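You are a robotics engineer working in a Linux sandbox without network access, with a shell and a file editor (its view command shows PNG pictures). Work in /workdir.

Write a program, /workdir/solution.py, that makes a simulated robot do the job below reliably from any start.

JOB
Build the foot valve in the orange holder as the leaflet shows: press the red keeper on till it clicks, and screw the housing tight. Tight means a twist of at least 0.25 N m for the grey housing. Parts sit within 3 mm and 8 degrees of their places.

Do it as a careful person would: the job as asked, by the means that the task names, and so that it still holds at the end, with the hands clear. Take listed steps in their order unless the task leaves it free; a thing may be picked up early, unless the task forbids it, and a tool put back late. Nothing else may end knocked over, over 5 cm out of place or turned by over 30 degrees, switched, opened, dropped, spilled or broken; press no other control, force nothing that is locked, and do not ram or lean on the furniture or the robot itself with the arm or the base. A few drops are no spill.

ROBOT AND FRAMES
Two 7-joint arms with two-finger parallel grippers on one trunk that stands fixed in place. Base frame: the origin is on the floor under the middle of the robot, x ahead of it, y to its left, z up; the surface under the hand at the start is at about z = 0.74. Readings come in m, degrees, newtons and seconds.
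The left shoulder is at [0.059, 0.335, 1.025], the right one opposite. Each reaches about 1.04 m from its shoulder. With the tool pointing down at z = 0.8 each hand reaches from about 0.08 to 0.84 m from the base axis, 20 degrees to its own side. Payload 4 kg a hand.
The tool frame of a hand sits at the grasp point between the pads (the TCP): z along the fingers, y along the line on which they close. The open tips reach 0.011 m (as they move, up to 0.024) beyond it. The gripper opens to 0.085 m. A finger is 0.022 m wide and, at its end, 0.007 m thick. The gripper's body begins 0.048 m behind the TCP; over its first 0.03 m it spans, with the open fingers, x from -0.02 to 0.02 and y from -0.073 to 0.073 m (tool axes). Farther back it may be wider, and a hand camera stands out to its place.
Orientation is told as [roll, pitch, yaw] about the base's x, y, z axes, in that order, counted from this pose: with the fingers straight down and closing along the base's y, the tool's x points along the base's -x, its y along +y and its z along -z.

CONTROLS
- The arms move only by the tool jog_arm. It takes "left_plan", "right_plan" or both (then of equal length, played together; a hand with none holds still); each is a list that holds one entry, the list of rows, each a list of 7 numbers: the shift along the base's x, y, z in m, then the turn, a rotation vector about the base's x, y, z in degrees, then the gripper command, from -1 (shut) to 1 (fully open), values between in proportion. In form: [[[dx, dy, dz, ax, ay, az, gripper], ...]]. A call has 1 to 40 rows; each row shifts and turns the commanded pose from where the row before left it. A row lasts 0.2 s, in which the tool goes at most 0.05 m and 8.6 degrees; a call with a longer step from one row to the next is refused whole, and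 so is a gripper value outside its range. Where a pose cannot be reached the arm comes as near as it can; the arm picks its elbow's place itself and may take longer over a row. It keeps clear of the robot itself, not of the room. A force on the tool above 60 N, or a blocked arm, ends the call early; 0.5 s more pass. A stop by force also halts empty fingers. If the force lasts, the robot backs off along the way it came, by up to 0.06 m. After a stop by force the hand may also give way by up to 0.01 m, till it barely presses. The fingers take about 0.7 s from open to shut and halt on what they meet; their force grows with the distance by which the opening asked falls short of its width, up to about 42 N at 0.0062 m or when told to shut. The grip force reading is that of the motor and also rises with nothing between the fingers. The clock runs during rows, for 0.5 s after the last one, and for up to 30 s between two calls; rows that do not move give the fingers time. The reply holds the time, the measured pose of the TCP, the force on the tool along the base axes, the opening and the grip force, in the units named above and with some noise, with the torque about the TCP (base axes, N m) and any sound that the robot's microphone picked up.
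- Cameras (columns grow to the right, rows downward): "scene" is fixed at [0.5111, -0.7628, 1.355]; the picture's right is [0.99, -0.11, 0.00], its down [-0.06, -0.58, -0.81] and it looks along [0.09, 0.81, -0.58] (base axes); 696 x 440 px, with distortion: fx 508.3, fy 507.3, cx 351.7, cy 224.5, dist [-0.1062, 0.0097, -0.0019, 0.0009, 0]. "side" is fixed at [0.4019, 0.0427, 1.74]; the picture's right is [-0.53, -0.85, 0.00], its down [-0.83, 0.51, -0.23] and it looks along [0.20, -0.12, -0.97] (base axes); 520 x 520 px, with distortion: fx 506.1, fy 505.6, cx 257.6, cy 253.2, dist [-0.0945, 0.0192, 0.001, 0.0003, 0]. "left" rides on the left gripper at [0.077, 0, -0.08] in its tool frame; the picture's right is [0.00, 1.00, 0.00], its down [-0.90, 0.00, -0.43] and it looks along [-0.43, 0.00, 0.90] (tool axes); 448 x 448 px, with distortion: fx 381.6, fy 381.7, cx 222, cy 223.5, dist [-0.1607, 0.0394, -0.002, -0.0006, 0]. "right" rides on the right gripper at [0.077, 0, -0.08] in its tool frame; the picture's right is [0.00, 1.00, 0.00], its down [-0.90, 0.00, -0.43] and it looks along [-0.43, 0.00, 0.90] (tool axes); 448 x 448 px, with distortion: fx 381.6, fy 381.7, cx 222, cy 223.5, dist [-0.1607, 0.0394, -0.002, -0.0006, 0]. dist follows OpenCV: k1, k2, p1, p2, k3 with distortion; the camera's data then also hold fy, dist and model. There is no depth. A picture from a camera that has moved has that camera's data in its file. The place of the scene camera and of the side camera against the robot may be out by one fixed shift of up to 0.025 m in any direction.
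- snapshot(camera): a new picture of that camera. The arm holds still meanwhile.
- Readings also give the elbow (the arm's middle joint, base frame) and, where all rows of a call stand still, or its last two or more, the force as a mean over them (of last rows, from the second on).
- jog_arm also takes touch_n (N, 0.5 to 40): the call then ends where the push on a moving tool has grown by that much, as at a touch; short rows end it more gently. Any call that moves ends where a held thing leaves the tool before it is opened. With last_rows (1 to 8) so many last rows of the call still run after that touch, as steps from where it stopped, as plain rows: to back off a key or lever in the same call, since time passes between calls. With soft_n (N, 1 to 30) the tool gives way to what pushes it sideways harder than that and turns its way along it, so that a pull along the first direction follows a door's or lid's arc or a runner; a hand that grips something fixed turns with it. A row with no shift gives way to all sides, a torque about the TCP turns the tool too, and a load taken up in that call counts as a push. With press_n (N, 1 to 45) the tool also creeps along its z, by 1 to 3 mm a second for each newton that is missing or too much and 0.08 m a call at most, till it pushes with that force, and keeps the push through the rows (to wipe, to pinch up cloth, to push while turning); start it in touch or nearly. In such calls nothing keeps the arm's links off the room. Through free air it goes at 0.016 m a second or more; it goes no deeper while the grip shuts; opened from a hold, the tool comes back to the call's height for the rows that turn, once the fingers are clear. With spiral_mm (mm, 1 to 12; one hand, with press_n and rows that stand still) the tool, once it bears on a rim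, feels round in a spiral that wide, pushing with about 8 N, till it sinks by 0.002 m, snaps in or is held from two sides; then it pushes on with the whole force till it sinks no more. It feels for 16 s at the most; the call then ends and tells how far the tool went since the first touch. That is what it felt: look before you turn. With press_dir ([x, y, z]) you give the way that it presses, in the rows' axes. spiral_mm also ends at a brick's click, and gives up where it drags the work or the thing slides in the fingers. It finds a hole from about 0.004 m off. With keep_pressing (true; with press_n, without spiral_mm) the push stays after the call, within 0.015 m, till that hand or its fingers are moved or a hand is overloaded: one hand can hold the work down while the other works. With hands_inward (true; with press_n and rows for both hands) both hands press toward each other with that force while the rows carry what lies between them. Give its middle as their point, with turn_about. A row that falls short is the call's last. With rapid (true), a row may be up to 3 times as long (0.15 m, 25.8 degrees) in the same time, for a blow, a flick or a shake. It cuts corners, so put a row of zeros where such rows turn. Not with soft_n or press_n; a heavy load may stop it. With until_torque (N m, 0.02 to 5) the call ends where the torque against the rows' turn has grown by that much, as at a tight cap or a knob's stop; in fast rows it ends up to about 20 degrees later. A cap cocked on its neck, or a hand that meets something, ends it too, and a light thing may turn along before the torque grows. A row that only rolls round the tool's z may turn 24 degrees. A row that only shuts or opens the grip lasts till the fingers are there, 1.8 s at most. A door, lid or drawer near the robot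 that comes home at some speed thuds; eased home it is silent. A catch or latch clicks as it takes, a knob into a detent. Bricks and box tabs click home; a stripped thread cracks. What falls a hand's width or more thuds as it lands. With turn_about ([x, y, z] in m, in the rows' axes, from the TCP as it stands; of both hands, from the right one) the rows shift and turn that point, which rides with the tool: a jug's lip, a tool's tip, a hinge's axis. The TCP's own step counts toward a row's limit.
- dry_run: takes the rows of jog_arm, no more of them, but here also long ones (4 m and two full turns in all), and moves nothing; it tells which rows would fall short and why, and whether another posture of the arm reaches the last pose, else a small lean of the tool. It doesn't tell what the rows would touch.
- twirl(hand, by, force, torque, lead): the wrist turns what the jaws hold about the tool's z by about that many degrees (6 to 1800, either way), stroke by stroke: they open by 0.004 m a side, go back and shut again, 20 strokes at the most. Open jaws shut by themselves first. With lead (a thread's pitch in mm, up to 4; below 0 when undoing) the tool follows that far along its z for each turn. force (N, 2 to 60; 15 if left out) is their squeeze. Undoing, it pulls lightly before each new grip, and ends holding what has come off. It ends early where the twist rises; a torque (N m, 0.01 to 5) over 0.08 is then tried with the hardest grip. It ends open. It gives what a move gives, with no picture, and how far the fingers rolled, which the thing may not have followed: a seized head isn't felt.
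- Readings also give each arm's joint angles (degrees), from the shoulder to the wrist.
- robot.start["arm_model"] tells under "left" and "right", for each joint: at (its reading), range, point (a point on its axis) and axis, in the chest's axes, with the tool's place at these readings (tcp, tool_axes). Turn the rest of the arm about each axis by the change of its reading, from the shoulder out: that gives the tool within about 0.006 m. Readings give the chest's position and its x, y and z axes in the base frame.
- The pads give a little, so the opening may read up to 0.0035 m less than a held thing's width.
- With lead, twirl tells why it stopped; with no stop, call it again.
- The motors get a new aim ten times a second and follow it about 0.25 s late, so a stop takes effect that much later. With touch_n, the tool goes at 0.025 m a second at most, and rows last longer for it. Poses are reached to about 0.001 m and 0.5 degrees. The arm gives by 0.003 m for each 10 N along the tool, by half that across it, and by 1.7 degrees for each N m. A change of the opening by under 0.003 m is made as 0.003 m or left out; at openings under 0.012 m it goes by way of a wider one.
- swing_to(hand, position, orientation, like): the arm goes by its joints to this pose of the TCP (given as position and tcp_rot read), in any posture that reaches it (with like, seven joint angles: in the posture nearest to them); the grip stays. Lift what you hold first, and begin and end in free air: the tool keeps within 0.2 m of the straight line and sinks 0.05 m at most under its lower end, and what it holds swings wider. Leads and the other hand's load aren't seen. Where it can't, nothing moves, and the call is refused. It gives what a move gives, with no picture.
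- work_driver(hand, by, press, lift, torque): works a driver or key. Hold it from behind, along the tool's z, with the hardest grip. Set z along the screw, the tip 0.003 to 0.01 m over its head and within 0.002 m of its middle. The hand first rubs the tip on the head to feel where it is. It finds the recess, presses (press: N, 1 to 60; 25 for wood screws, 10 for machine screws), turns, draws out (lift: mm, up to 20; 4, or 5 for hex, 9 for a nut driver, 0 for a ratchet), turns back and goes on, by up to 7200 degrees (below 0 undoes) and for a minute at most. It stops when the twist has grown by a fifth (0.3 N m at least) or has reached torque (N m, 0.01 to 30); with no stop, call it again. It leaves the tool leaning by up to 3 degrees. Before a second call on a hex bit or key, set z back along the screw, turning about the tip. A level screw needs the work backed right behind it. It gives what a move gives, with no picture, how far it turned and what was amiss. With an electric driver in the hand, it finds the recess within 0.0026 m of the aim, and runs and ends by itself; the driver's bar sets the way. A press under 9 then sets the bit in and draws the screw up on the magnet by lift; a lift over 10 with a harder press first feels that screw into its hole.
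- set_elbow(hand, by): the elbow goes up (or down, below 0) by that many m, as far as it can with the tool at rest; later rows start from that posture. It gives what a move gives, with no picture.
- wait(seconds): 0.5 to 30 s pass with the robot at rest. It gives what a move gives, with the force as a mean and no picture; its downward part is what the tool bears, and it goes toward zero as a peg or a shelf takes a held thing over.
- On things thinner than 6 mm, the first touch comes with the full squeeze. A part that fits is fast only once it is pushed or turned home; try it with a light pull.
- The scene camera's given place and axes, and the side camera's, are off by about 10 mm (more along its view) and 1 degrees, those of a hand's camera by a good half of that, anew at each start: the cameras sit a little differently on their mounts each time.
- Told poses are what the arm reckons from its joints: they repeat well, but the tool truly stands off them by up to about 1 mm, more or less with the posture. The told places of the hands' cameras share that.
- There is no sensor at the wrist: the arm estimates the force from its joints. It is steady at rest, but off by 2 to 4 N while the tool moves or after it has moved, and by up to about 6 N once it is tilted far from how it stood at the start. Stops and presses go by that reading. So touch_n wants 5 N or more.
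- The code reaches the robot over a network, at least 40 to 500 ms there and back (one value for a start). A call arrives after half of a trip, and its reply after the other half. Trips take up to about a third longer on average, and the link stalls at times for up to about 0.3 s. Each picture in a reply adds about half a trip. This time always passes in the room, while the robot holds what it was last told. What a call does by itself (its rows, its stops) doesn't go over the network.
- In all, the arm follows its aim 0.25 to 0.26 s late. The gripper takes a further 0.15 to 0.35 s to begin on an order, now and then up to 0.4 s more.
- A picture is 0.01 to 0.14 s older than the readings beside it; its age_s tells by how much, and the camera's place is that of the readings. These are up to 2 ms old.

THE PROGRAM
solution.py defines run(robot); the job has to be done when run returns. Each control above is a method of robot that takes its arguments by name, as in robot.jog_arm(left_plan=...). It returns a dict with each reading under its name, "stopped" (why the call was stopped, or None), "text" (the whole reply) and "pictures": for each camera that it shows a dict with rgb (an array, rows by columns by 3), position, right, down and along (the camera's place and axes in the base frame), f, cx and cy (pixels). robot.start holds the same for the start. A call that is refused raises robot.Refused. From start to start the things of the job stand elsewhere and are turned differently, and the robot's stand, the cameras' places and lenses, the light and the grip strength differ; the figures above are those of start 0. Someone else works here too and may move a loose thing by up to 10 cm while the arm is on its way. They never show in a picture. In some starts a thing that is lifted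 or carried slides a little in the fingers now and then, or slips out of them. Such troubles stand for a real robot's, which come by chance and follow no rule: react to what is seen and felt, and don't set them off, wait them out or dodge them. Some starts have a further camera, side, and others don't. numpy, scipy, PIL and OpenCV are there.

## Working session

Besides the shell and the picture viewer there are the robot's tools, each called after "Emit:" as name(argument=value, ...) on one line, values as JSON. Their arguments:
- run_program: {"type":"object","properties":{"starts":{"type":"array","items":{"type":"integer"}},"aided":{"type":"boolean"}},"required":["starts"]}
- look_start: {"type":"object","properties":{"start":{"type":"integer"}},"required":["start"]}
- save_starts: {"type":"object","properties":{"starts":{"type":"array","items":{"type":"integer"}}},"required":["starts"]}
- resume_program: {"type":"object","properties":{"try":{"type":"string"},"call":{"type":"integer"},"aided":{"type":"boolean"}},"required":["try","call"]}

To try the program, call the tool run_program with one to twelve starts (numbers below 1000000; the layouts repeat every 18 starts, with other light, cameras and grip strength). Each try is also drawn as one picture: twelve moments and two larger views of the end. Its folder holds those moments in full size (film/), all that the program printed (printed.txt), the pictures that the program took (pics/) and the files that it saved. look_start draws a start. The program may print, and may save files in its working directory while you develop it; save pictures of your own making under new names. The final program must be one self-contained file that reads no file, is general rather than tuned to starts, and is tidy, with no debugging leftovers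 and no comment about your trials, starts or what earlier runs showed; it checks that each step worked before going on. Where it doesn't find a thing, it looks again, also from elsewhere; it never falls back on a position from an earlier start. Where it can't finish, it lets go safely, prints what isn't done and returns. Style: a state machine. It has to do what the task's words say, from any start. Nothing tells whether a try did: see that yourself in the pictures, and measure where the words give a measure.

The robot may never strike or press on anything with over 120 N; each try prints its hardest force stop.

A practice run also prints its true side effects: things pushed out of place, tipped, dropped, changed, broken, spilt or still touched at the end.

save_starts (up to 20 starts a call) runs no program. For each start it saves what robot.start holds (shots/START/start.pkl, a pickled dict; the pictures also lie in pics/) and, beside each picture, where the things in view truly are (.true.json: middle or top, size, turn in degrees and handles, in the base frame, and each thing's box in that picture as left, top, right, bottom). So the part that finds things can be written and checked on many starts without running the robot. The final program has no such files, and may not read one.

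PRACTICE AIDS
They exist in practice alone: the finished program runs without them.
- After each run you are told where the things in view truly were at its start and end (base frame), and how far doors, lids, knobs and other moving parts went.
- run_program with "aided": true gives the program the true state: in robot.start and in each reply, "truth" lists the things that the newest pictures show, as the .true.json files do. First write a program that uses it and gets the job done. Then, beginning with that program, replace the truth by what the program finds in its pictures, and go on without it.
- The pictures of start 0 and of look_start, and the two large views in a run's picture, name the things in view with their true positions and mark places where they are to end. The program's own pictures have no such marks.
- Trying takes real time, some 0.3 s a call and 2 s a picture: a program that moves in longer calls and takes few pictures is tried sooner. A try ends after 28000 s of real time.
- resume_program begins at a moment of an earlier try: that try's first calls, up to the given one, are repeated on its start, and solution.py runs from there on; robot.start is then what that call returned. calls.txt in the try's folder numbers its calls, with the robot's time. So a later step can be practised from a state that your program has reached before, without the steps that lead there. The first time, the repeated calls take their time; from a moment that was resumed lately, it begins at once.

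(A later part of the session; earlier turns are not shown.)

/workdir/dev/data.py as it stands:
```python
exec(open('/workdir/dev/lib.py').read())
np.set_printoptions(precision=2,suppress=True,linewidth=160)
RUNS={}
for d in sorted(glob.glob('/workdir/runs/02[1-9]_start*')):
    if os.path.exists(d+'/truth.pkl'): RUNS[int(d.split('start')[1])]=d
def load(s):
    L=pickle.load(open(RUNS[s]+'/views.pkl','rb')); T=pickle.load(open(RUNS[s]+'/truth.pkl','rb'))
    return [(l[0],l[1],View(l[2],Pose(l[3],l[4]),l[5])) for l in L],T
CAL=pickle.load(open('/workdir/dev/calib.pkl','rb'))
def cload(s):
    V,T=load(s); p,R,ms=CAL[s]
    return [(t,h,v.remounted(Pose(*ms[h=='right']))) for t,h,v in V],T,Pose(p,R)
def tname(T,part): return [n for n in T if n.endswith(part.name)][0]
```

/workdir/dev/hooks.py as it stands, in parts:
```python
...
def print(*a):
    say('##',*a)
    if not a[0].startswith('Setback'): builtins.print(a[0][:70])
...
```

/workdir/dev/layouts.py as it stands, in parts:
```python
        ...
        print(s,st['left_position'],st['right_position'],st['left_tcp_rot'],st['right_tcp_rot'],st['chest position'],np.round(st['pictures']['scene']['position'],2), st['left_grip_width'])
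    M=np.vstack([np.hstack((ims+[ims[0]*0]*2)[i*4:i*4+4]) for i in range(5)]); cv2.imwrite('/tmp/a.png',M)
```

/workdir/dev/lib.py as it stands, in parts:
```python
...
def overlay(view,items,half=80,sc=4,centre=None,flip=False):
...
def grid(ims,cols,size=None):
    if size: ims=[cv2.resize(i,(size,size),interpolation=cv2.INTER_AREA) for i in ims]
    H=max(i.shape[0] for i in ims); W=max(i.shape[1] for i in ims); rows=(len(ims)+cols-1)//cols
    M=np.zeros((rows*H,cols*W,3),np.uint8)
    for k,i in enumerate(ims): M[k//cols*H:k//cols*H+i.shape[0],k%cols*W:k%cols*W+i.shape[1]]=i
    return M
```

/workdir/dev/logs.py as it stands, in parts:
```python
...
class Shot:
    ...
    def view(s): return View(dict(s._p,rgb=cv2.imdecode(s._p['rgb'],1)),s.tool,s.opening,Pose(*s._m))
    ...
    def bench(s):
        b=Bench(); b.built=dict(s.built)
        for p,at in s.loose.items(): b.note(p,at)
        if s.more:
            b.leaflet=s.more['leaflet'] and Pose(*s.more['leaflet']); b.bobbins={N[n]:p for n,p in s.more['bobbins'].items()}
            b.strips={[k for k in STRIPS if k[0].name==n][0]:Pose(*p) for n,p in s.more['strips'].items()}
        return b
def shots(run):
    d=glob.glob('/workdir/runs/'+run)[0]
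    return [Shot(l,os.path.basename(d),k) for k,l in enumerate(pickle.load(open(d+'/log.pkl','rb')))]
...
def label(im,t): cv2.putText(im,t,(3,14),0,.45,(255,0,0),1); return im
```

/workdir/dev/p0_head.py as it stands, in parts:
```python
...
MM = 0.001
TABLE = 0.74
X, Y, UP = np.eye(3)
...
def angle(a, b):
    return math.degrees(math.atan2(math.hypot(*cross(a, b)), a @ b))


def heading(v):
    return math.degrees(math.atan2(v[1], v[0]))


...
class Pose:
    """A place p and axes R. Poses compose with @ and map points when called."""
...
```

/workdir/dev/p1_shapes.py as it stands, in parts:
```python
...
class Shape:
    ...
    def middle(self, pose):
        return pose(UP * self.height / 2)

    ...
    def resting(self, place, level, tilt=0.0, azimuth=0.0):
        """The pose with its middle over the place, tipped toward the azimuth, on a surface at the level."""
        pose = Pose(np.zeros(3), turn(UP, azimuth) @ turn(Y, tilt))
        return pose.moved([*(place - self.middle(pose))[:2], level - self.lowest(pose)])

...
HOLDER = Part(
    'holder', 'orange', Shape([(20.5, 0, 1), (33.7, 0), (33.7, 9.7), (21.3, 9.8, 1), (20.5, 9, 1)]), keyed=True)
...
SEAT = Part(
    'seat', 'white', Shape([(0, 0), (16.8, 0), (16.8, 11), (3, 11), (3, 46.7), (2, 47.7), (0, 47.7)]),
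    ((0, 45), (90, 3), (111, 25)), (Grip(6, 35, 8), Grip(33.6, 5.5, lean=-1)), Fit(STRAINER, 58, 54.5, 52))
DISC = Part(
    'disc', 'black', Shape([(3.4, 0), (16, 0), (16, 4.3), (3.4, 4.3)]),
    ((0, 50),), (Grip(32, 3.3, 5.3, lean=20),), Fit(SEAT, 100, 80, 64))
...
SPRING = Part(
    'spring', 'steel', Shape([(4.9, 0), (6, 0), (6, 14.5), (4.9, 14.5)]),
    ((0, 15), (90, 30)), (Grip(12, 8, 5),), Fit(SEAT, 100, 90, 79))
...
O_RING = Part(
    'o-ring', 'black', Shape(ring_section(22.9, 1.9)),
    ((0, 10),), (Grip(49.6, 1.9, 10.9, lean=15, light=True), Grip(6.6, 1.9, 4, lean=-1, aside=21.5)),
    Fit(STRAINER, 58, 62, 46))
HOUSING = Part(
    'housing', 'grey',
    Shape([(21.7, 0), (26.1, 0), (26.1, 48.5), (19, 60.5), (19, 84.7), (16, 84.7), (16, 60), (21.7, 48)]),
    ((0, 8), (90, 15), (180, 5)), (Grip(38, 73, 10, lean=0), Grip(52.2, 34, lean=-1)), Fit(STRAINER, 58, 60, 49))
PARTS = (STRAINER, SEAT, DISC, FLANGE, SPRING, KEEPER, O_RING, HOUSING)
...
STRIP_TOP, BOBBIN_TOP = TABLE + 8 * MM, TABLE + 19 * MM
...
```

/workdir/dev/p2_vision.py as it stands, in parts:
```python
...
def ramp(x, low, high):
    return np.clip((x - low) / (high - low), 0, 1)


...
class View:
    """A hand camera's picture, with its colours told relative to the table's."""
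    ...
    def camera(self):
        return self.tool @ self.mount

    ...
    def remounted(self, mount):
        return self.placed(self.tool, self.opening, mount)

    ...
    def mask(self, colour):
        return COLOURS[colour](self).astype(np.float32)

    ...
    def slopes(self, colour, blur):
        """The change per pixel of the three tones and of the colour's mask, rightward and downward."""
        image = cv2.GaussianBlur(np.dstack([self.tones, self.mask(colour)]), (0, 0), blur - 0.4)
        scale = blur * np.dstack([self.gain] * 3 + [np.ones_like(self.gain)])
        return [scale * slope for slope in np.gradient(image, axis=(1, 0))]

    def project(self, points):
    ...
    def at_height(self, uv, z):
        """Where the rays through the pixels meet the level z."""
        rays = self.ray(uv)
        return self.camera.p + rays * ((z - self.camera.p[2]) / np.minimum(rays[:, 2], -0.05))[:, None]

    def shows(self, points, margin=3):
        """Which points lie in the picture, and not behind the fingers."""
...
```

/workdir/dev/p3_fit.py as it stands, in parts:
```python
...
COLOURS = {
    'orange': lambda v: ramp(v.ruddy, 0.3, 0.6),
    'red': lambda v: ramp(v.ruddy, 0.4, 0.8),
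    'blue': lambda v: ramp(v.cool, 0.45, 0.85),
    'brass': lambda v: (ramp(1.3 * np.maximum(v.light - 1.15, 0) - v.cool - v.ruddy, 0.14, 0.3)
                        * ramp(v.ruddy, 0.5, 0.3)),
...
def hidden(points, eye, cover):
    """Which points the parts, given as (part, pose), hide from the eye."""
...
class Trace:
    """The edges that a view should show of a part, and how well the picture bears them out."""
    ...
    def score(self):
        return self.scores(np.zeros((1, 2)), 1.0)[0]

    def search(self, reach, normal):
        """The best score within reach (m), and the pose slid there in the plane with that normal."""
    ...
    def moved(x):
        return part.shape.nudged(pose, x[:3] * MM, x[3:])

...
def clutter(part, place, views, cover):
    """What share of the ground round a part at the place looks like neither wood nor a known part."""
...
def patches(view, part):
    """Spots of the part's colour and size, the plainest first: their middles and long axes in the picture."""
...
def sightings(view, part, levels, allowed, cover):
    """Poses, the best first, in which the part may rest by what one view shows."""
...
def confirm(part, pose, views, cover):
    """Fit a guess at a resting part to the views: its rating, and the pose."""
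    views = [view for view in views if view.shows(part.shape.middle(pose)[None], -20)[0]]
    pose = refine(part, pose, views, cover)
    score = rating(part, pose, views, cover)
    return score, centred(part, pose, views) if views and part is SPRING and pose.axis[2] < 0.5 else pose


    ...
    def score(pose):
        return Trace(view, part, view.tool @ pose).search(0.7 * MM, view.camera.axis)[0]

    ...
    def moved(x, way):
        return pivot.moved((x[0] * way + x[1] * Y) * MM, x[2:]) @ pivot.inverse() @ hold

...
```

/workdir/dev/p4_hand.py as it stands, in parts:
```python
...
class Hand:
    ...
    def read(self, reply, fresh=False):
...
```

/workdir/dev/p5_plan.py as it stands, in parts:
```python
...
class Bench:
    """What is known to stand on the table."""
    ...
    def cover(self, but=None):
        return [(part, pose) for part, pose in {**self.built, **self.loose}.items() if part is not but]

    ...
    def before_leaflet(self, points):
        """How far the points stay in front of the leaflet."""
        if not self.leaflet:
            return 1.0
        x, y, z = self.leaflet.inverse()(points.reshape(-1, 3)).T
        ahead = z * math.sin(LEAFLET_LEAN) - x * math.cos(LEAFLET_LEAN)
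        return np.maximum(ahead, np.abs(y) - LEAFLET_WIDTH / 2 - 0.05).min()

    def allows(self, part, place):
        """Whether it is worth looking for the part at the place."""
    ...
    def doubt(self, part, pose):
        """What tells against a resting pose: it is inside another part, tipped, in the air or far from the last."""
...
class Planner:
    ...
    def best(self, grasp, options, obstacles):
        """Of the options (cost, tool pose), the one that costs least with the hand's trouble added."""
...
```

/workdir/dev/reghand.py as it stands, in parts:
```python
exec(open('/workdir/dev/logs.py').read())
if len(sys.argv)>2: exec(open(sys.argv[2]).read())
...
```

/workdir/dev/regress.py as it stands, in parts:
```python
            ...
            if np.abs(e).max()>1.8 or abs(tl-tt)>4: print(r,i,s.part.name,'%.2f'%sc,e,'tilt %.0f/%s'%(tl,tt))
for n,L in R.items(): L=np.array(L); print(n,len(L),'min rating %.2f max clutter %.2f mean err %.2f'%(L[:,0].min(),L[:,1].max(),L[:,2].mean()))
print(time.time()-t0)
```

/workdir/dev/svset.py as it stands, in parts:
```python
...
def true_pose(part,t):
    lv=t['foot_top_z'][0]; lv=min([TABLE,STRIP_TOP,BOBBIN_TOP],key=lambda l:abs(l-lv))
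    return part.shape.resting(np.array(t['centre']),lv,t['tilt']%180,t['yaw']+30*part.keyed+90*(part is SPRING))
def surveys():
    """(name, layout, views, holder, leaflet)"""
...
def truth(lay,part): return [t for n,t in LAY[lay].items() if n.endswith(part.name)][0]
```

```bash
cd /workdir && sed -n '/^disc\/LOCATE/,/^flange\/LOCATE/p' runs/031_start212/trace.txt | grep -v "^disc/" | cut -c1-150; echo; grep -h "find #.*\(spring\|o-ring\)" runs/031_start209/trace.txt runs/031_start214/trace.txt | cut -c1-150;  sed -n '/^spring\/LOCATE/,/^keeper\/LOCATE/p' runs/031_start214/trace.txt | cut -c1-150; sed -n '/^keeper\/LOCATE/,/^o-ring\/LOCATE/p' runs/031_start218/trace.txt | grep -v "^keeper/" | cut -c1-150
```

```text
    find #33 disc ('1.37', [712.0, 229.0, 761.0], 0) err [-0.2  0.8  0.1] tilt 0/0
    plan left w 32  open 50 [180.  -0.  -0.] phi 0
    sink False went 11.9 of 11.9 side [-0.1  0.3]  F [ 0.3 -1.6  1.3]
    closed 31.1 force 9.1 calls 1
    in-hand #35 1.39 [-0.1 -0.3 -0.1] [ 0.2  2.2 -0. ] err [-0.7  0.6 -0.1] tilt 2/1
    in-hand #36 1.40 [-0.  0. -0.] [ 0.2  0.6 -0.1] err [-0.1  0.8 -0.8] tilt 1/3
    refine #36 seat 1.03 moved [ 0.  -0.1  0. ] at [ 0.4 -0.4 52. ] tilt 0.6 err [-0.6  0.1 -0.1] tilt 1/0
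    sink False went 7.1 of 10.3 side [1.1 0.2] bottom 99.1 F [-2.6 -1.5  5.6]
    sink True went 2.3 of 35.0 side [ 0.7 -0.1] bottom 93.6 F [-0.5 -0.9  2. ]
    in-hand #37 0.71 [ 0.4  0.  -0. ] [ 0.  -1.1 -0. ] err [-0.6  0.2 -3.3] tilt 1/43
    refine #37 seat 1.08 moved [-0.1 -0.1  0. ] at [ 0.2 -0.3 52. ] tilt 0.6 err [-0.8  0.1 -0.1] tilt 1/0
    sink False went 10.4 of 10.1 side [ 0.2 -0. ] bottom 95.6 F [-0.1  0.   0.1]
    sink True went 2.5 of 35.0 side [-0.1  0.3] bottom 93.4 F [-0.5 -1.1  0.9]
    in-hand #38 0.73 [-0.1  0.1  0. ] [ 0.  -1.1 -0. ] err [-1.5  0.5 -3.3] tilt 1/42
    refine #38 seat 1.03 moved [-1.3 -0.1  0. ] at [-0.8 -0.4 52. ] tilt 0.3 err [ 0.1  0.1 -0.1] tilt 0/0
    sink False went 9.5 of 9.9 side [-0.1 -0. ] bottom 96.4 F [-0.5 -1.1  0.8]
    sink True went 2.7 of 35.0 side [ 0.1 -0.3] bottom 93.3 F [-0.2 -1.5  0.8]
    in-hand #39 0.75 [-0.1 -0.2  0. ] [ 0.  -1.1 -0. ] err [-1.6  0.5 -3. ] tilt 1/40
    refine #39 seat 1.03 moved [-1.5 -0.2  0. ] at [-1.  -0.5 52. ] tilt 0.3 err [-1.1  0.  -0.1] tilt 0/0
    sink False went 6.9 of 9.8 side [ 1.3 -0.1] bottom 98.8 F [ 0.4 -0.4  4.4]
    sink True went 3.1 of 35.0 side [-0.2  0.5] bottom 92.7 F [-0.6 -0.6  1.9]
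    in-hand #40 0.77 [-0.3 -0.1 -0. ] [-0.  -1.1 -0. ] err [-2.   0.  -4.3] tilt 1/37
    refine #40 seat 1.01 moved [-1.8  0.   0. ] at [-1.3 -0.3 52. ] tilt 0.3 err [-0.4  0.3 -0.1] tilt 0/0
    sink False went 10.1 of 10.0 side [0.1 0.2] bottom 95.9 F [-1.7 -1.5  0.6]
    sink True went 3.1 of 35.0 side [ 0.8 -0.1] bottom 92.9 F [-1.2 -1.1  1.5]
    in-hand #41 0.78 [-0.1 -0.1 -0. ] [ 0.  -1.1 -0. ] err [-2.2  1.  -3.9] tilt 1/37
    refine #41 seat 1.04 moved [-2.  -0.7  0. ] at [-1.5 -1.  52. ] tilt 0.4 err [-0.6  0.5 -0.1] tilt 0/0
    sink False went 10.5 of 10.2 side [ 0.2 -0.2] bottom 95.6 F [-0.6 -1.3  0.6]
    sink True went 3.0 of 35.0 side [ 0.5 -0.4] bottom 92.8 F [-0.7 -1.4  1.8]
    in-hand #42 0.80 [-0.1 -0.  -0. ] [ 0.  -1.1  0. ] err [-1.8  1.2 -4. ] tilt 1/35
    refine #42 seat 1.05 moved [-1.5 -0.5  0. ] at [-0.9 -0.7 52. ] tilt 0.1 err [-0.2  0.8 -0.1] tilt 0/0
    sink False went 9.7 of 10.4 side [-0.1  0.7] bottom 96.8 F [-0.4 -1.1  1.3]
    sink True went 2.3 of 35.0 side [0.5 0.1] bottom 93.7 F [-0.8 -1.3  0.2]
    in-hand #43 0.80 [-0.1  0.  -0. ] [ 0.  -1.1  0. ] err [-1.9  0.5 -4.2] tilt 1/34
    refine #43 seat 1.04 moved [-1.3 -0.8  0. ] at [-0.8 -1.1 52. ] tilt 0.2 err [-1.   0.4 -0.1] tilt 0/0
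    sink False went 8.9 of 10.6 side [ 0.9 -0.3] bottom 97.7 F [ 0.2 -1.2  4.1]
    sink True went 4.5 of 35.0 side [ 0.2 -0.2] bottom 91.4 F [-0.7 -1.6  0.5]
    in-hand #44 0.82 [-0.2  0.1 -0.2] [ 0. -1.  0.] err [-2.6  0.7 -4.3] tilt 6/38
    sink True went 6.4 of 10.0 side [-0.1  0.4] bottom -6.5 F [-0.7 -0.9  0.4]
    find #46 disc ('1.42', [487.0, 160.0, 742.0], 0) err [-0.5  0.8  0.1] tilt 0/0
    plan left w 32  open 50 [180.  -0.   0.] phi 0
    sink False went 9.4 of 9.2 side [ 0.3 -0.2]  F [-0.1 -1.6  1.3]
    closed 30.8 force 8.8 calls 1
    in-hand #48 1.40 [-0.2 -0.3 -0.2] [-0.   3.3 -0. ] err [-0.3  0.5 -0.3] tilt 3/0
    in-hand #49 1.41 [-0. -0. -0.] [ 0.   0.2 -0. ] err [-0.3  0.8 -0.9] tilt 0/3
    refine #49 seat 1.04 moved [-1.8 -0.3  0. ] at [-1.3 -0.6 52. ] tilt 0.4 err [-0.4  1.  -0.1] tilt 0/0
    sink False went 6.3 of 9.0 side [ 0.5 -0.5] bottom 98.7 F [-0.9 -0.6  5.3]
    sink False went 31.6 of 35.0 side [ 1.1 -0.4] bottom 64.3 F [-1.3 -0.9  4.2]
    refine #51 disc 1.31 moved [-0.5 -0.6 -0. ] at [ 0.1 -0.8 64. ] tilt 1.0 err [-0.1  0.6  0.1] tilt 1/0
flange/LOCATE call 246 t 355 cpu 39

    find #17 o-ring None 
    find #17 spring ('1.12', [604.0, 215.0, 747.0], 0) 
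    find #54 spring ('1.19', [604.0, 215.0, 747.0], 0) err [-1.3 -0.3  0.2] tilt 0/0
    find #74 o-ring ('1.23', [498.0, 299.0, 761.0], 0) 
    find #76 o-ring ('1.31', [499.0, 299.0, 761.0], 0) err [-0.1  0.3 -0.1] tilt 0/0
    find #17 o-ring ('1.24', [610.0, 261.0, 761.0], 0) 
    find #17 spring None 
    find #53 o-ring ('1.20', [610.0, 261.0, 761.0], 0) 
    find #53 spring None 
    find #61 o-ring ('1.19', [610.0, 261.0, 761.0], 0) 
    find #61 spring ('0.56', [730.0, -170.0, 747.0], 0) 
    find #63 spring ('0.89', [729.0, -172.0, 747.0], 0) err [-0.5  1.6  0.3] tilt 0/180
    find #66 spring ('0.91', [785.0, -239.0, 747.0], 0) 
    find #68 spring ('0.95', [785.0, -238.0, 747.0], 0) 
    find #82 o-ring ('1.29', [610.0, 262.0, 761.0], 0) err [ 0.4  0.6 -0.1] tilt 0/0
spring/LOCATE call 190 t 364 cpu 38
spring/SURVEY call 190 t 364 cpu 38
spring/TAKE_STOCK call 218 t 404 cpu 38
    find #53 keeper ('1.19', [667.0, -213.0, 764.0], 0) 
    find #53 housing ('1.17', [490.0, -54.0, 766.0], 90) 
    find #53 o-ring ('1.20', [610.0, 261.0, 761.0], 0) 
    find #53 spring None 
## Setback with the spring: it is not found
spring/RECOVER call 218 t 404 cpu 44
spring/LOCATE call 218 t 404 cpu 44
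spring/SURVEY call 218 t 404 cpu 44
spring/TAKE_STOCK call 246 t 449 cpu 45
    find #61 keeper ('1.26', [664.0, -214.0, 764.0], 0) 
    find #61 housing ('0.94', [490.0, -53.0, 766.0], 90) 
    find #61 o-ring ('1.19', [610.0, 261.0, 761.0], 0) 
    find #61 spring ('0.56', [730.0, -170.0, 747.0], 0) 
spring/LOCATE call 246 t 449 cpu 52
    find #63 spring ('0.89', [729.0, -172.0, 747.0], 0) err [-0.5  1.6  0.3] tilt 0/180
spring/PICK call 252 t 463 cpu 53
    plan right w 12  open 30 [180.   0.  -0.] phi 0
## Setback with the spring: it is not where it was
spring/RECOVER call 256 t 471 cpu 54
spring/LOCATE call 258 t 476 cpu 54
    find #66 spring ('0.91', [785.0, -239.0, 747.0], 0) 
    find #68 spring ('0.95', [785.0, -238.0, 747.0], 0) 
spring/PICK call 270 t 490 cpu 58
    plan right w 12  open 30 [180. -10.  -0.] phi 10
    sink False went 20.8 of 20.7 side [-0.2 -0.1]  F [-1.9 -1.4  0.2]
    closed 12.4 force 20.1 calls 1
    in-hand #70 0.73 [-0.3  0.2 -0.2] [-0.   0.3 -0. ] err [0.6 0.6 0.4] tilt 0/180
spring/INSERT call 280 t 508 cpu 59
    in-hand #71 0.81 [-0.3  0.1  1.6] [-0.  -5.5 -0. ] err [-0.4  0.9 -2.4] tilt 6/180
    refine #71 seat 0.79 moved [ 0.4  1.1 -0. ] at [-0.   1.1 52. ] tilt 0.7 err [ 0.2  1.6 -0.1] tilt 1/0
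    sink False went 9.4 of 9.0 side [-0.2  0.5] bottom 95.6 F [-1.  -1.3  0.3]
    sink False went 18.0 of 20.0 side [-0.   0.3] bottom 78.0 F [-1.7 -1.1  2.4]
spring/INSPECT call 289 t 528 cpu 59
    refine #73 spring 1.01 moved [ 1.3  0.5 -0.2] at [ 1.1  0.3 78.8] tilt 0.2 err [0.1 1.  0. ] tilt 0/180
spring/NEXT_PART call 295 t 533 cpu 59
keeper/LOCATE call 295 t 533 cpu 59
    find #59 keeper ('1.51', [683.0, -148.0, 764.0], 0) err [-0.4 -0.1 -0.3] tilt 0/0
    plan right w 17.8  open 36 [120.   0.  -0.] phi 0
    sink False went 17.3 of 17.2 side [ 0.1 -0.3]  F [-0.4  1.5  3. ]
    closed 17.7 force 16.9 calls 1
    in-hand #61 0.87 [0.2 0.3 0.2] [-0.  0.  0.] err [ 0.1  0.1 -0.4] tilt 0/0
    stop: stopped in row 8 (right hand): the held thing left the tool; the commanded pose is now the measured one @ [597.  -43.4 804.3]
## Setback with the keeper: it slipped from the fingers
    find #63 keeper ('1.75', [639.0, -94.0, 753.0], 180) err [ 0.1  0.6 -0.2] tilt 180/180
    find #65 keeper ('1.61', [639.0, -95.0, 753.0], 180) err [-0.4  0.5 -0.2] tilt 180/180
    plan right w 17.8  open 36 [244.7 -45.   -0. ] phi 135
    sink True went 11.1 of 15.9 side [ 1.4 -1.7]  F [-0.5  2.1  1.8]
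## Setback with the keeper: the fingers met something on the way to it
    find #68 keeper ('1.68', [639.0, -95.0, 753.0], 180) err [ 0.3  0.5 -0.3] tilt 180/180
    plan right w 17.8  open 36 [273.4 -45.    0. ] phi 135
    sink True went 6.1 of 15.9 side [0.7 0.8]  F [-1.2  2.   2.6]
## Setback with the keeper: the fingers met something on the way to it
    find #71 keeper ('1.63', [638.0, -96.0, 753.0], 180) err [ 0.2  0.5 -0.2] tilt 180/180
    plan left w 17.8  open 36 [208.3 -45.    0. ] phi 135
    sink False went 16.2 of 15.9 side [-0.1 -0.4]  F [ 0.3 -0.5 -1.7]
    closed 17.7 force 16.4 calls 1
    in-hand #73 1.40 [-0.3  0.  -0.2] [0.  0.4 0.1] err [ 0.6  0.1 -0.9] tilt 180/180
    in-hand #74 1.35 [0.4 0.1 0.3] [-0.   0.9 -0.2] err [-0.  -0.3  0.1] tilt 101/100
    sink False went 6.2 of 10.0 side [ 0.6 -0.1] bottom 2.4 F [-3.   5.5  6.3]
    find #76 keeper ('1.48', [650.0, 126.0, 749.0], 90) err [-0.1  0.6 -0.1] tilt 90/90
    plan left w 17.8  open 36 [269.2 -10.    0. ] phi 80
    sink False went 24.0 of 23.8 side [-0.3  0.3]  F [-0.9  1.3 -1.5]
    closed 17.0 force 16.8 calls 1
    in-hand #78 1.48 [ 0.1 -0.   0.1] [ 0.  -0.9 -0.2] err [0.2 0.5 0.5] tilt 89/90
    in-hand #79 1.26 [ 0.2 -0.   0.1] [ 0.  -2.3 -0.5] err [-0.1 -0.3 -0.6] tilt 2/1
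    refine #79 seat 0.32 moved [-0.9  0.1  0. ] at [ 0.6  0.4 52. ] tilt 0.9 err [-0.3  0.3 -0.1] tilt 1/0
    sink False went 88.0 of 87.8 side [-0.  -0.2] bottom 95.9 F [-0.4  1.7  1.4]
    sink False went 0.6 of 3.0 side [ 0.1 -0.3] bottom 95.6 F [-0.5  2.   6.1]
    refine #81 keeper 1.52 moved [-0.7 -0.5 -0.9] at [ 0.7 -0.7 95.1] tilt 1.4 err [-0.1 -0.3 -1.1] tilt 1/0
    sink True went 7.8 of 14.0 side [ 0.4 -0.6]  F [-0.7  1.3 -0.6]
    heard snap
o-ring/LOCATE call 364 t 688 cpu 92
```

```bash
cd /workdir && cat > /tmp/t.py <<'E'
exec(open('/workdir/dev/logs.py').read())
ims=[]
for run,part,place,rng in (('031_start214',SPRING,(0.730,-0.174),list(range(8))+list(range(46,62))),('031_start209',O_RING,(0.499,0.299),range(8))):
    S=shots(run); m={s.hand:Pose(*s._m) for s in S[18:]}
    pose=part.shape.resting(np.array([*place,0]),TABLE if part is SPRING else BOBBIN_TOP)
    b=S[18].bench()
    for k in rng:
        s=S[k]; v=s.view.remounted(m[s.hand])
        if not v.shows(part.shape.middle(pose)[None])[0]: continue
        sc,p=Trace(v,part,pose).search(3*MM,UP)
        sg=sightings(v,part,[TABLE,BOBBIN_TOP],lambda pl:b.allows(part,pl),[])
        print(run,k,'%.2f'%sc,'clutter %.2f'%clutter(part,part.shape.middle(pose),[v],[]),[np.round((part.shape.middle(x)-part.shape.middle(pose))*1e3).tolist() for x in sg[:5]], 'rank',[i for i,(sp,_) in enumerate(itertools.islice(patches(v,part),30)) if np.linalg.norm(sp-v.project(part.shape.middle(pose)))<8])
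        ims.append(label(overlay(v,[],half=50,sc=3,centre=v.project(part.shape.middle(pose))),'%s %d'%(run[-3:],k)))
S=shots('031_start218')
for k in (62,63,67,68): ims.append(label(overlay(S[k].view,[],half=150,sc=1,centre=S[k].view.project(np.array([.639,-.095,.75]))),'218 %d'%k))
cv2.imwrite('/tmp/a.png',grid(ims,5))
E
python /tmp/t.py
```

```text
031_start214 5 0.68 clutter 0.02 [[2.0, 3.0, 0.0], [4.0, 4.0, -1.0], [4.0, 4.0, -1.0]] rank [1]
031_start214 6 0.76 clutter 0.02 [[-228.0, 160.0, 19.0], [-68.0, 73.0, 18.0], [-68.0, 73.0, 18.0], [46.0, 267.0, 18.0], [46.0, 267.0, 18.0]] rank []
031_start214 52 0.74 clutter 0.02 [[83.0, 27.0, 18.0], [83.0, 27.0, 18.0], [71.0, 125.0, -1.0], [71.0, 125.0, -1.0], [74.0, 104.0, -1.0]] rank [19]
031_start214 58 0.76 clutter 0.04 [[-267.0, 112.0, -1.0], [-267.0, 112.0, -1.0], [-237.0, 76.0, 18.0], [-237.0, 76.0, 18.0], [-235.0, 77.0, 19.0]] rank []
031_start214 59 0.87 clutter 0.02 [[-0.0, 4.0, 0.0], [1.0, 5.0, -1.0], [1.0, 5.0, -1.0], [80.0, 82.0, -1.0], [80.0, 82.0, -1.0]] rank [2]
031_start214 60 0.58 clutter 0.02 [[-240.0, 159.0, -1.0], [-240.0, 159.0, -1.0], [-149.0, 174.0, -1.0], [-149.0, 174.0, -1.0], [-230.0, 159.0, 19.0]] rank [21]
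031_start209 0 1.31 clutter 0.11 [[-0.0, 1.0, 0.0], [52.0, -67.0, -19.0], [34.0, -65.0, -19.0]] rank [0]
031_start209 1 1.28 clutter 0.26 [[-0.0, 1.0, 0.0], [137.0, 31.0, 0.0], [253.0, 178.0, -19.0]] rank [1]
031_start209 3 1.34 clutter 0.05 [[1.0, 0.0, 0.0], [-61.0, -392.0, -19.0], [52.0, -55.0, -19.0]] rank [0]
```

View /tmp/a.png

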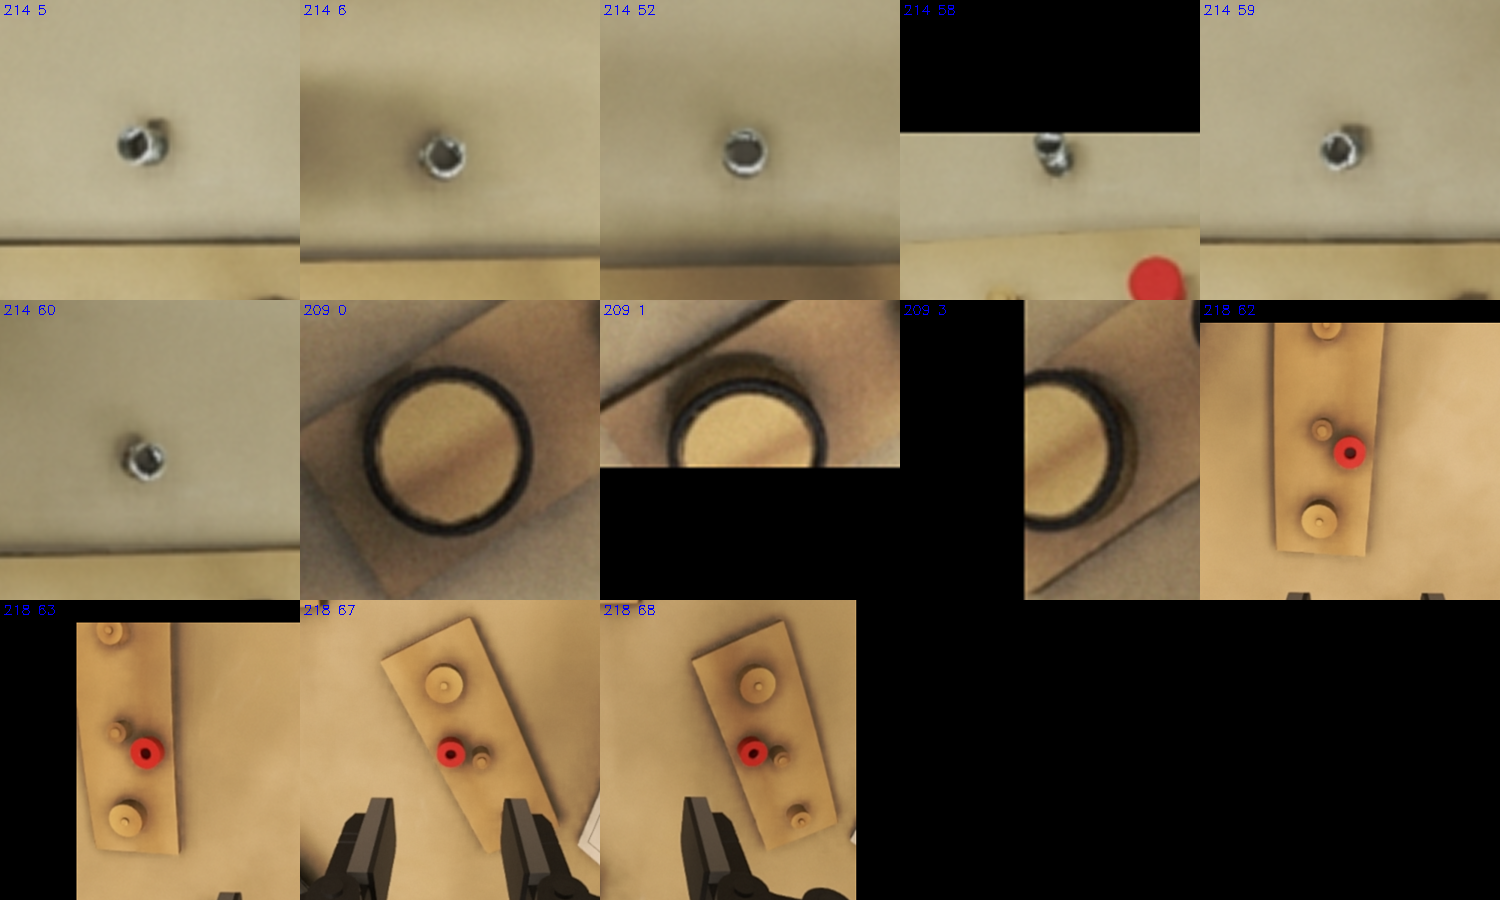

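```bash
cd /workdir && head -16 runs/031_start209/trace.txt | cut -c1-150; cat dev/svset.py; cat > /tmp/t.py <<'E'
exec(open('/workdir/dev/logs.py').read())
S=shots('031_start209'); m={s.hand:Pose(*s._m) for s in S[18:]}
views=[s.view.remounted(m[s.hand]) for s in S[:8]]
b=S[18].bench(); part=O_RING
pose=part.shape.resting(np.array([0.499,0.299,0]),BOBBIN_TOP); cover=b.cover(part)
sc,p=confirm(part,pose,views,cover); print(sc,b.doubt(part,p),clutter(part,part.shape.middle(p),views,cover),b.allows(part,p.p),b.before_leaflet(p.p),b.leaflet.p,heading(b.leaflet.R[:,0]))
print({k.name:np.round(k.shape.middle(v)*1e3) for k,v in b.loose.items()})
E
python /tmp/t.py
```

```text
strainer/SURVEY call 0 t 0 cpu 0
    swing
    swing
strainer/CALIBRATE call 28 t 49 cpu 1
    holder [567.7  50.3 750. ] [-5.4 -2.   9.9  0.   0.1 -0.2] [-5.1 -1.8 -2.   0.3 -0.9  0.8]
strainer/TAKE_STOCK call 62 t 118 cpu 4
    find #17 keeper ('1.57', [586.0, -222.0, 764.0], 0) 
    find #17 strainer ('1.73', [635.0, 330.0, 769.0], 0) 
    find #17 flange ('1.75', [561.0, -115.0, 764.0], 0) 
    find #17 housing ('0.77', [493.0, 306.0, 782.0], 0) 
    find #17 seat ('1.58', [620.0, -327.0, 764.0], 0) 
    find #17 disc ('1.50', [539.0, 236.0, 761.0], 0) 
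    find #17 o-ring None 
    find #17 spring ('1.12', [604.0, 215.0, 747.0], 0) 
strainer/LOCATE call 62 t 118 cpu 32
    find #19 strainer ('1.67', [634.0, 330.0, 769.0], 0) err [-0.9 -0.6 -0.3] tilt 0/0
exec(open('/workdir/dev/data.py').read())
exec(open('/workdir/dev/logs.py').read().split('\n',1)[1])
K=pickle.load(open('/workdir/dev/known.pkl','rb'))
exec(open('/workdir/dev/layouts.py').read().split("if __name__")[0])
def true_pose(part,t):
    lv=t['foot_top_z'][0]; lv=min([TABLE,STRIP_TOP,BOBBIN_TOP],key=lambda l:abs(l-lv))
    return part.shape.resting(np.array(t['centre']),lv,t['tilt']%180,t['yaw']+30*part.keyed+90*(part is SPRING))
def surveys():
    """(name, layout, views, holder, leaflet)"""
    for s in sorted(RUNS):
        if s in CAL and s in K:
            V,T,h=cload(s); yield str(s),s%18,[v for t,_,v in V if t!='x'][:8],h,Pose(*K[s][1])
    for r in runs('02[5-9]*')+runs('0[3-9]*'):
        S=shots(r); m={s.hand:Pose(*s._m) for s in S}; s=int(r.split('start')[1])
        if len(S)>19:
            lf=[Pose(*K[k][1]) for k in K if k%18==s%18][0]
            yield r,s%18,[x.view.remounted(m[x.hand]) for x in S[:18]],S[19].built[HOLDER],lf
def truth(lay,part): return [t for n,t in LAY[lay].items() if n.endswith(part.name)][0]
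1.0447339683706516 inf 0.09748906501549848 True 0.20646925501601202 [0.75 0.14 0.74] 3.0000000000000004
{'keeper': array([ 586., -222.,  764.]), 'strainer': array([635., 330., 769.]), 'flange': array([ 561., -115.,  764.]), 'housing': array([493., 306., 782.]), 'seat': array([ 620., -327.,  764.]), 'disc': array([539., 236., 761.]), 'spring': array([604., 215., 747.])}
```

```bash
cd /workdir && sed -i 's/for x in S\[:18\]\]/for x in S[:8]]/' dev/svset.py && cat > /tmp/t.py <<'E'
exec(open('/workdir/dev/logs.py').read())
S=shots('031_start209'); m={s.hand:Pose(*s._m) for s in S[18:]}
views=[s.view.remounted(m[s.hand]) for s in S[:8]]
b=S[18].bench(); part=HOUSING
for p in (HOUSING,SEAT,DISC,SPRING): b.loose.pop(p)
pose=part.shape.resting(np.array([0.43,-0.134,0]),TABLE,90,79); cover=b.cover(part); ims=[]
for az in (79,259,169,-11):
    sc,p=confirm(part,part.shape.resting(np.array([0.43,-0.134,0]),TABLE,90,az),views,cover); print(az,sc,b.doubt(part,p),clutter(part,part.shape.middle(p),views,cover))
    if az==79 or sc>best[0]: best=sc,p
pose=best[1]
for k,v in enumerate(views):
    if v.shows(part.shape.middle(pose)[None],-30)[0]:
        t=Trace(v,part,pose,cover); sg=sightings(v,part,[TABLE,BOBBIN_TOP],lambda pl:b.allows(part,pl),cover)
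        print(k,'seen %.2f %.2f'%(t.seen,t.score()),[(np.round((part.shape.middle(x)-part.shape.middle(pose))*1e3).tolist(),round(angle(x.axis,pose.axis))) for x in sg[:5]])
        im=np.ascontiguousarray(v.rgb[...,::-1])
        for i,(sp,al) in enumerate(itertools.islice(patches(v,part),6)): cv2.putText(im,str(i),tuple(sp.astype(int)),0,.6,(0,0,255),2); cv2.line(im,tuple(sp.astype(int)),tuple((sp+30*al).astype(int)),(0,255,0))
        ims+=[im,cv2.cvtColor((v.mask('grey')*255).astype(np.uint8),cv2.COLOR_GRAY2BGR)]
cv2.imwrite('/tmp/a.png',grid(ims,4))
E
python /tmp/t.py; grep -h "find #17" runs/03[01]*/trace.txt | awk '{print $3,$4}' | tr -d "(',"  | sort | awk '{a[$1]=a[$1]" "$2} END{for(k in a) print k,a[k]}'
```

```text
79 1.050961853981797 0.04 0.08348328853026032
259 0.8122550671158018 0.04 0.07617639936506748
169 0.17184200414425574 0.04 0.07892720401287079
-11 0.1565960667789759 0.04 0.07720528313746822
3 seen 0.47 1.25 [([98.0, 361.0, 19.0], 41), ([101.0, 368.0, 0.0], 139)]
4 seen 0.45 1.01 [([5.0, -37.0, 35.0], 90), ([3.0, -20.0, 16.0], 90), ([-6.0, -24.0, 19.0], 19), ([-7.0, -16.0, 0.0], 19)]
7 seen 1.00 1.14 [([-0.0, -1.0, 0.0], 162), ([4.0, 1.0, 19.0], 162), ([5.0, -10.0, 16.0], 90), ([4.0, -8.0, 35.0], 90)]
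flange  1.26 1.38 1.43 1.49 1.50 1.53 1.55 1.55 1.61 1.61 1.63 1.64 1.65 1.65 1.69 1.69 1.72 1.75 1.75 1.77 1.77
strainer  1.45 1.57 1.58 1.62 1.64 1.67 1.71 1.73 1.73 1.74 1.75 1.76 1.78 1.79 1.80 1.82 1.82 1.83 1.84 1.86 1.87
seat  1.12 1.23 1.27 1.42 1.42 1.44 1.45 1.47 1.48 1.50 1.50 1.50 1.51 1.51 1.53 1.54 1.54 1.55 1.56 1.58
spring  0.91 0.91 0.96 0.97 0.98 0.98 1.04 1.11 1.12 1.13 1.13 1.14 1.16 1.16 1.18 1.18 1.22 None
disc  1.41 1.41 1.44 1.44 1.45 1.47 1.48 1.50 1.51 1.51 1.52 1.53 1.55 1.57 1.58 1.58 1.60 1.60 1.60 1.60
o-ring  1.16 1.18 1.20 1.22 1.24 1.25 1.26 1.29 1.30 1.31 1.33 1.34 1.36 1.37 1.38 1.38 1.38 1.39 1.41 None
keeper  1.02 1.21 1.29 1.50 1.52 1.53 1.54 1.56 1.56 1.56 1.57 1.57 1.63 1.63 1.63 1.64 1.64 1.65 1.65 1.67 1.71
housing  0.77 0.91 1.04 1.05 1.05 1.07 1.08 1.09 1.12 1.13 1.15 1.20 1.20 1.20 1.23 1.24 1.25 1.28 1.32 1.34 1.39
```

View /tmp/a.png

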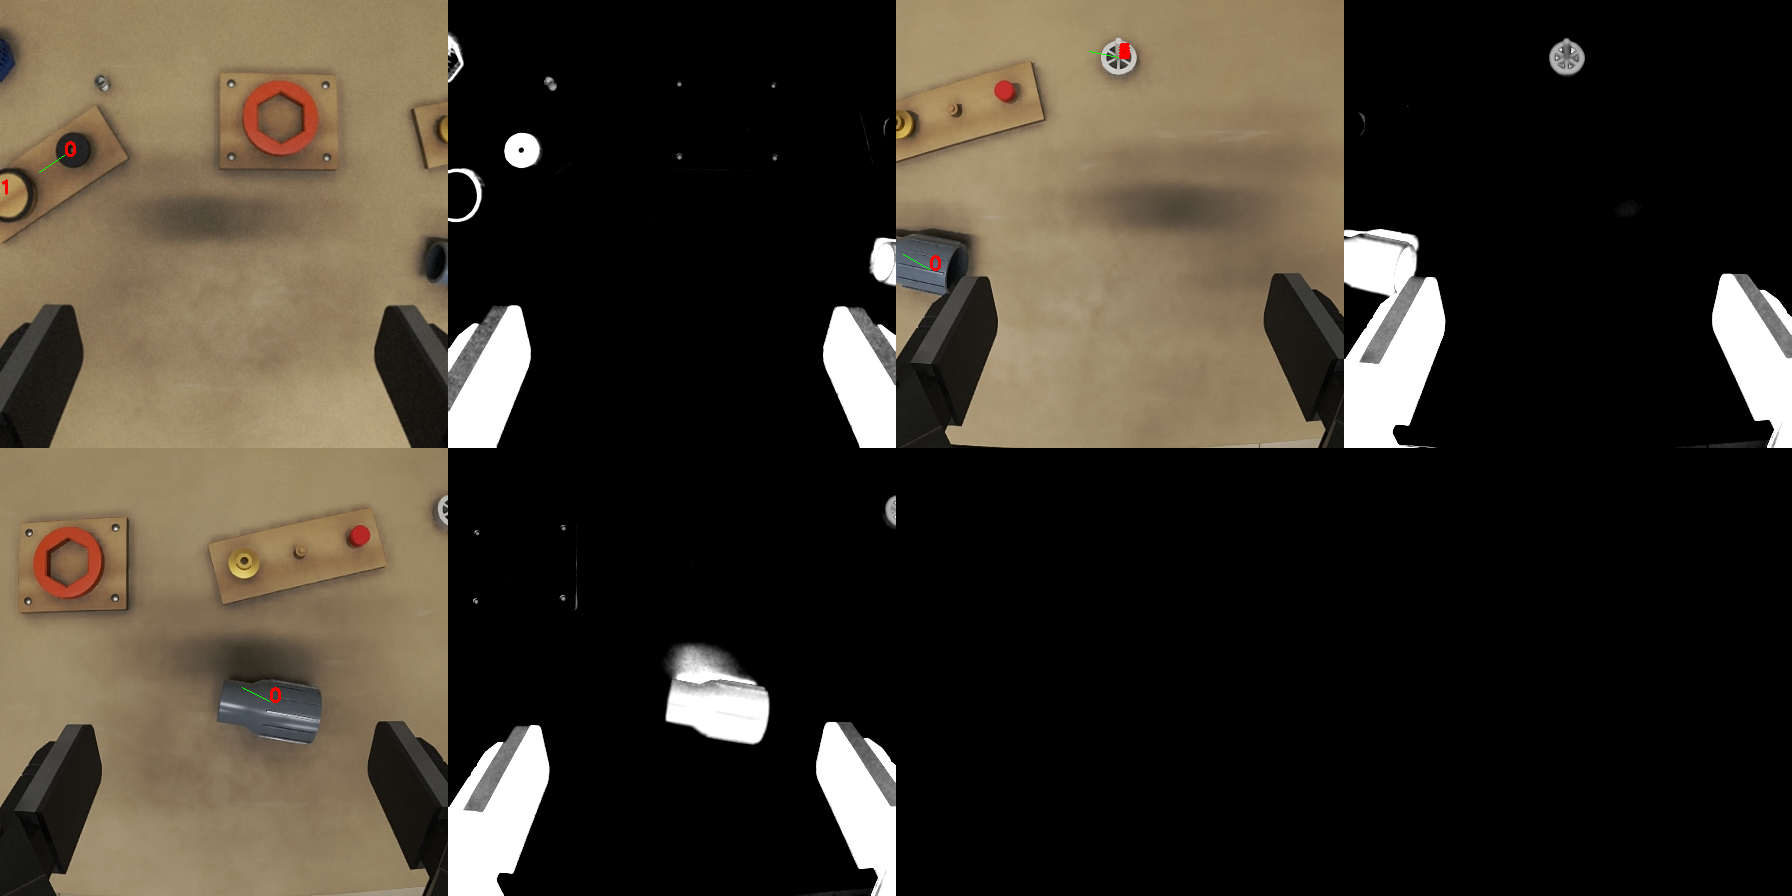

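```bash
cd /workdir && cat > /tmp/t.py <<'E'
exec(open('/workdir/dev/svset.py').read())
def blur(a,s): return cv2.GaussianBlur(a,(0,0),s)
def local(a,s=10): return a-blur(a,s)
def busy(v): return np.sqrt(blur(local(v.light,1.5)**2,1.5))/(blur(v.light,6)+.1)
M={'now':COLOURS['steel'],
 'low':lambda v: ramp(v.cool,.04,.18)*ramp(v.cool,.8,.6),
 'local':lambda v: ramp(local(v.cool),.03,.16)*ramp(v.cool,.8,.6)*ramp(v.cool,0,.08),
 'closed':lambda v: cv2.morphologyEx((ramp(v.cool,.06,.22)*ramp(v.cool,.8,.6)).astype(np.float32),cv2.MORPH_CLOSE,np.ones((3,3))),
 'busy':lambda v: ramp(v.cool+np.minimum(busy(v),.1),.1,.28)*ramp(v.cool,.8,.6)}
R={k:[] for k in M}; ims=[]
for name,lay,views,h,lf in surveys():
    pose=true_pose(SPRING,truth(lay,SPRING)); b=Bench(); b.built[HOLDER]=h; b.leaflet=lf
    cover=[(p,true_pose(p,truth(lay,p))) for p in PARTS if p is not SPRING]+[(HOLDER,h)]
    V=[v for v in views if v.shows(SPRING.shape.middle(pose)[None],8)[0]]; line=name
    for k,f in M.items():
        COLOURS['steel']=f; View.mask.cache_clear(); View.slopes.cache_clear(); ranks=[]
        for v in V:
            def ok(sp):
                pl=v.at_height(sp[0],STRIP_TOP); return b.allows(SPRING,pl[0]) and not hidden(pl,v.camera.p,cover)[0] and clutter(SPRING,pl[0],[v],cover)<.7
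            r=[i for i,(sp,_) in enumerate(itertools.islice(filter(ok,patches(v,SPRING)),9)) if np.linalg.norm(sp-v.project(SPRING.shape.middle(pose)))<9]
            ranks.append(r[0] if r else 9)
        sc=max(confirm(SPRING,pose.moved(d),V,cover)[0] for d in (0*X,1.5*MM*X,-1.5*MM*X,1.5*MM*Y,-1.5*MM*Y))
        R[k].append((sc,np.mean(np.array(ranks)<4),min(ranks)<4)); line+=' | %.2f %s'%(sc,''.join(map(str,ranks)))
    if R['now'][-1][0]<.95 or R['now'][-1][1]<1: print(line,flush=True)
for k in M: a=np.array(R[k],float); print(k,a.mean(0),np.sort(a[:,0])[:6])
E
time python /tmp/t.py
```

```text
25 | 0.87 00 | 0.97 00 | 0.90 01 | 0.90 00 | 0.97 00
26 | 0.88 000 | 0.98 000 | 0.87 000 | 0.92 000 | 1.02 000
28 | 0.81 00 | 0.94 00 | 0.90 00 | 0.84 00 | 0.92 00
32 | 0.53 00 | 0.56 00 | 0.58 00 | 0.54 00 | 0.53 00
34 | 0.80 00 | 0.88 00 | 0.87 00 | 0.84 00 | 0.89 00
025_start3 | 0.90 000 | 0.96 000 | 0.89 000 | 0.92 000 | 0.96 000
026_start0 | 0.79 000 | 0.89 000 | 0.87 000 | 0.83 000 | 0.90 000
026_start4 | 0.86 000 | 0.93 000 | 0.89 000 | 0.88 000 | 0.97 000
028_start0 | 0.85 000 | 0.95 000 | 0.94 000 | 0.87 000 | 0.94 000
028_start8 | 0.72 1000 | 0.82 0000 | 0.82 0000 | 0.76 0000 | 0.81 0000Traceback (most recent call last):
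  File "/tmp/t.py", line 11, in <module>
    for name,lay,views,h,lf in surveys():
                               ~~~~~~~^^
  File "<string>", line 16, in surveys
IndexError: list index out of range

real	0m54.728s
user	0m52.938s
sys	0m0.644s
```

```bash
cd /workdir && sed -i 's/lf=\[Pose(\*K\[k\]\[1\]) for k in K if k%18==s%18\]\[0\]/lf=S[19].bench().leaflet or ([Pose(*K[k][1]) for k in K if k%18==s%18]+[None])[0]/' dev/svset.py && time python /tmp/t.py | tail -22
```

```text
25 | 0.87 00 | 0.97 00 | 0.90 01 | 0.90 00 | 0.97 00
26 | 0.88 000 | 0.98 000 | 0.87 000 | 0.92 000 | 1.02 000
28 | 0.81 00 | 0.94 00 | 0.90 00 | 0.84 00 | 0.92 00
32 | 0.53 00 | 0.56 00 | 0.58 00 | 0.54 00 | 0.53 00
34 | 0.80 00 | 0.88 00 | 0.87 00 | 0.84 00 | 0.89 00
025_start3 | 0.90 000 | 0.96 000 | 0.89 000 | 0.92 000 | 0.96 000
026_start0 | 0.79 000 | 0.89 000 | 0.87 000 | 0.83 000 | 0.90 000
026_start4 | 0.86 000 | 0.93 000 | 0.89 000 | 0.88 000 | 0.97 000
028_start0 | 0.85 000 | 0.95 000 | 0.94 000 | 0.87 000 | 0.94 000
028_start8 | 0.72 1000 | 0.82 0000 | 0.82 0000 | 0.76 0000 | 0.81 0000
029_start8 | 0.71 0000 | 0.80 0000 | 0.78 0000 | 0.75 0000 | 0.78 0000
030_start206 | 0.93 0000 | 0.98 0000 | 0.90 0000 | 0.96 0000 | 0.99 0000
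030_start207 | 0.91 000 | 1.00 000 | 0.95 000 | 0.94 000 | 0.95 000
031_start210 | 1.14 06 | 1.25 00 | 1.24 00 | 1.18 00 | 1.19 00
031_start214 | 0.59 08 | 0.70 09 | 0.72 00 | 0.62 08 | 0.72 02
031_start215 | 0.96 60 | 1.09 40 | 1.11 60 | 0.98 40 | 1.06 40
031_start222 | 0.93 10 | 1.08 00 | 1.12 00 | 0.98 00 | 0.99 00
now [1.02 0.97 1.  ] [0.53 0.59 0.71 0.72 0.79 0.8 ]
low [1.1  0.98 1.  ] [0.56 0.7  0.8  0.82 0.88 0.89]
local [1.08 0.99 1.  ] [0.58 0.72 0.78 0.82 0.87 0.87]
closed [1.05 0.98 1.  ] [0.54 0.62 0.75 0.76 0.83 0.84]
busy [1.08 0.99 1.  ] [0.53 0.72 0.78 0.81 0.89 0.9 ]
real	1m44.356s
user	1m39.560s
sys	0m0.706s
```

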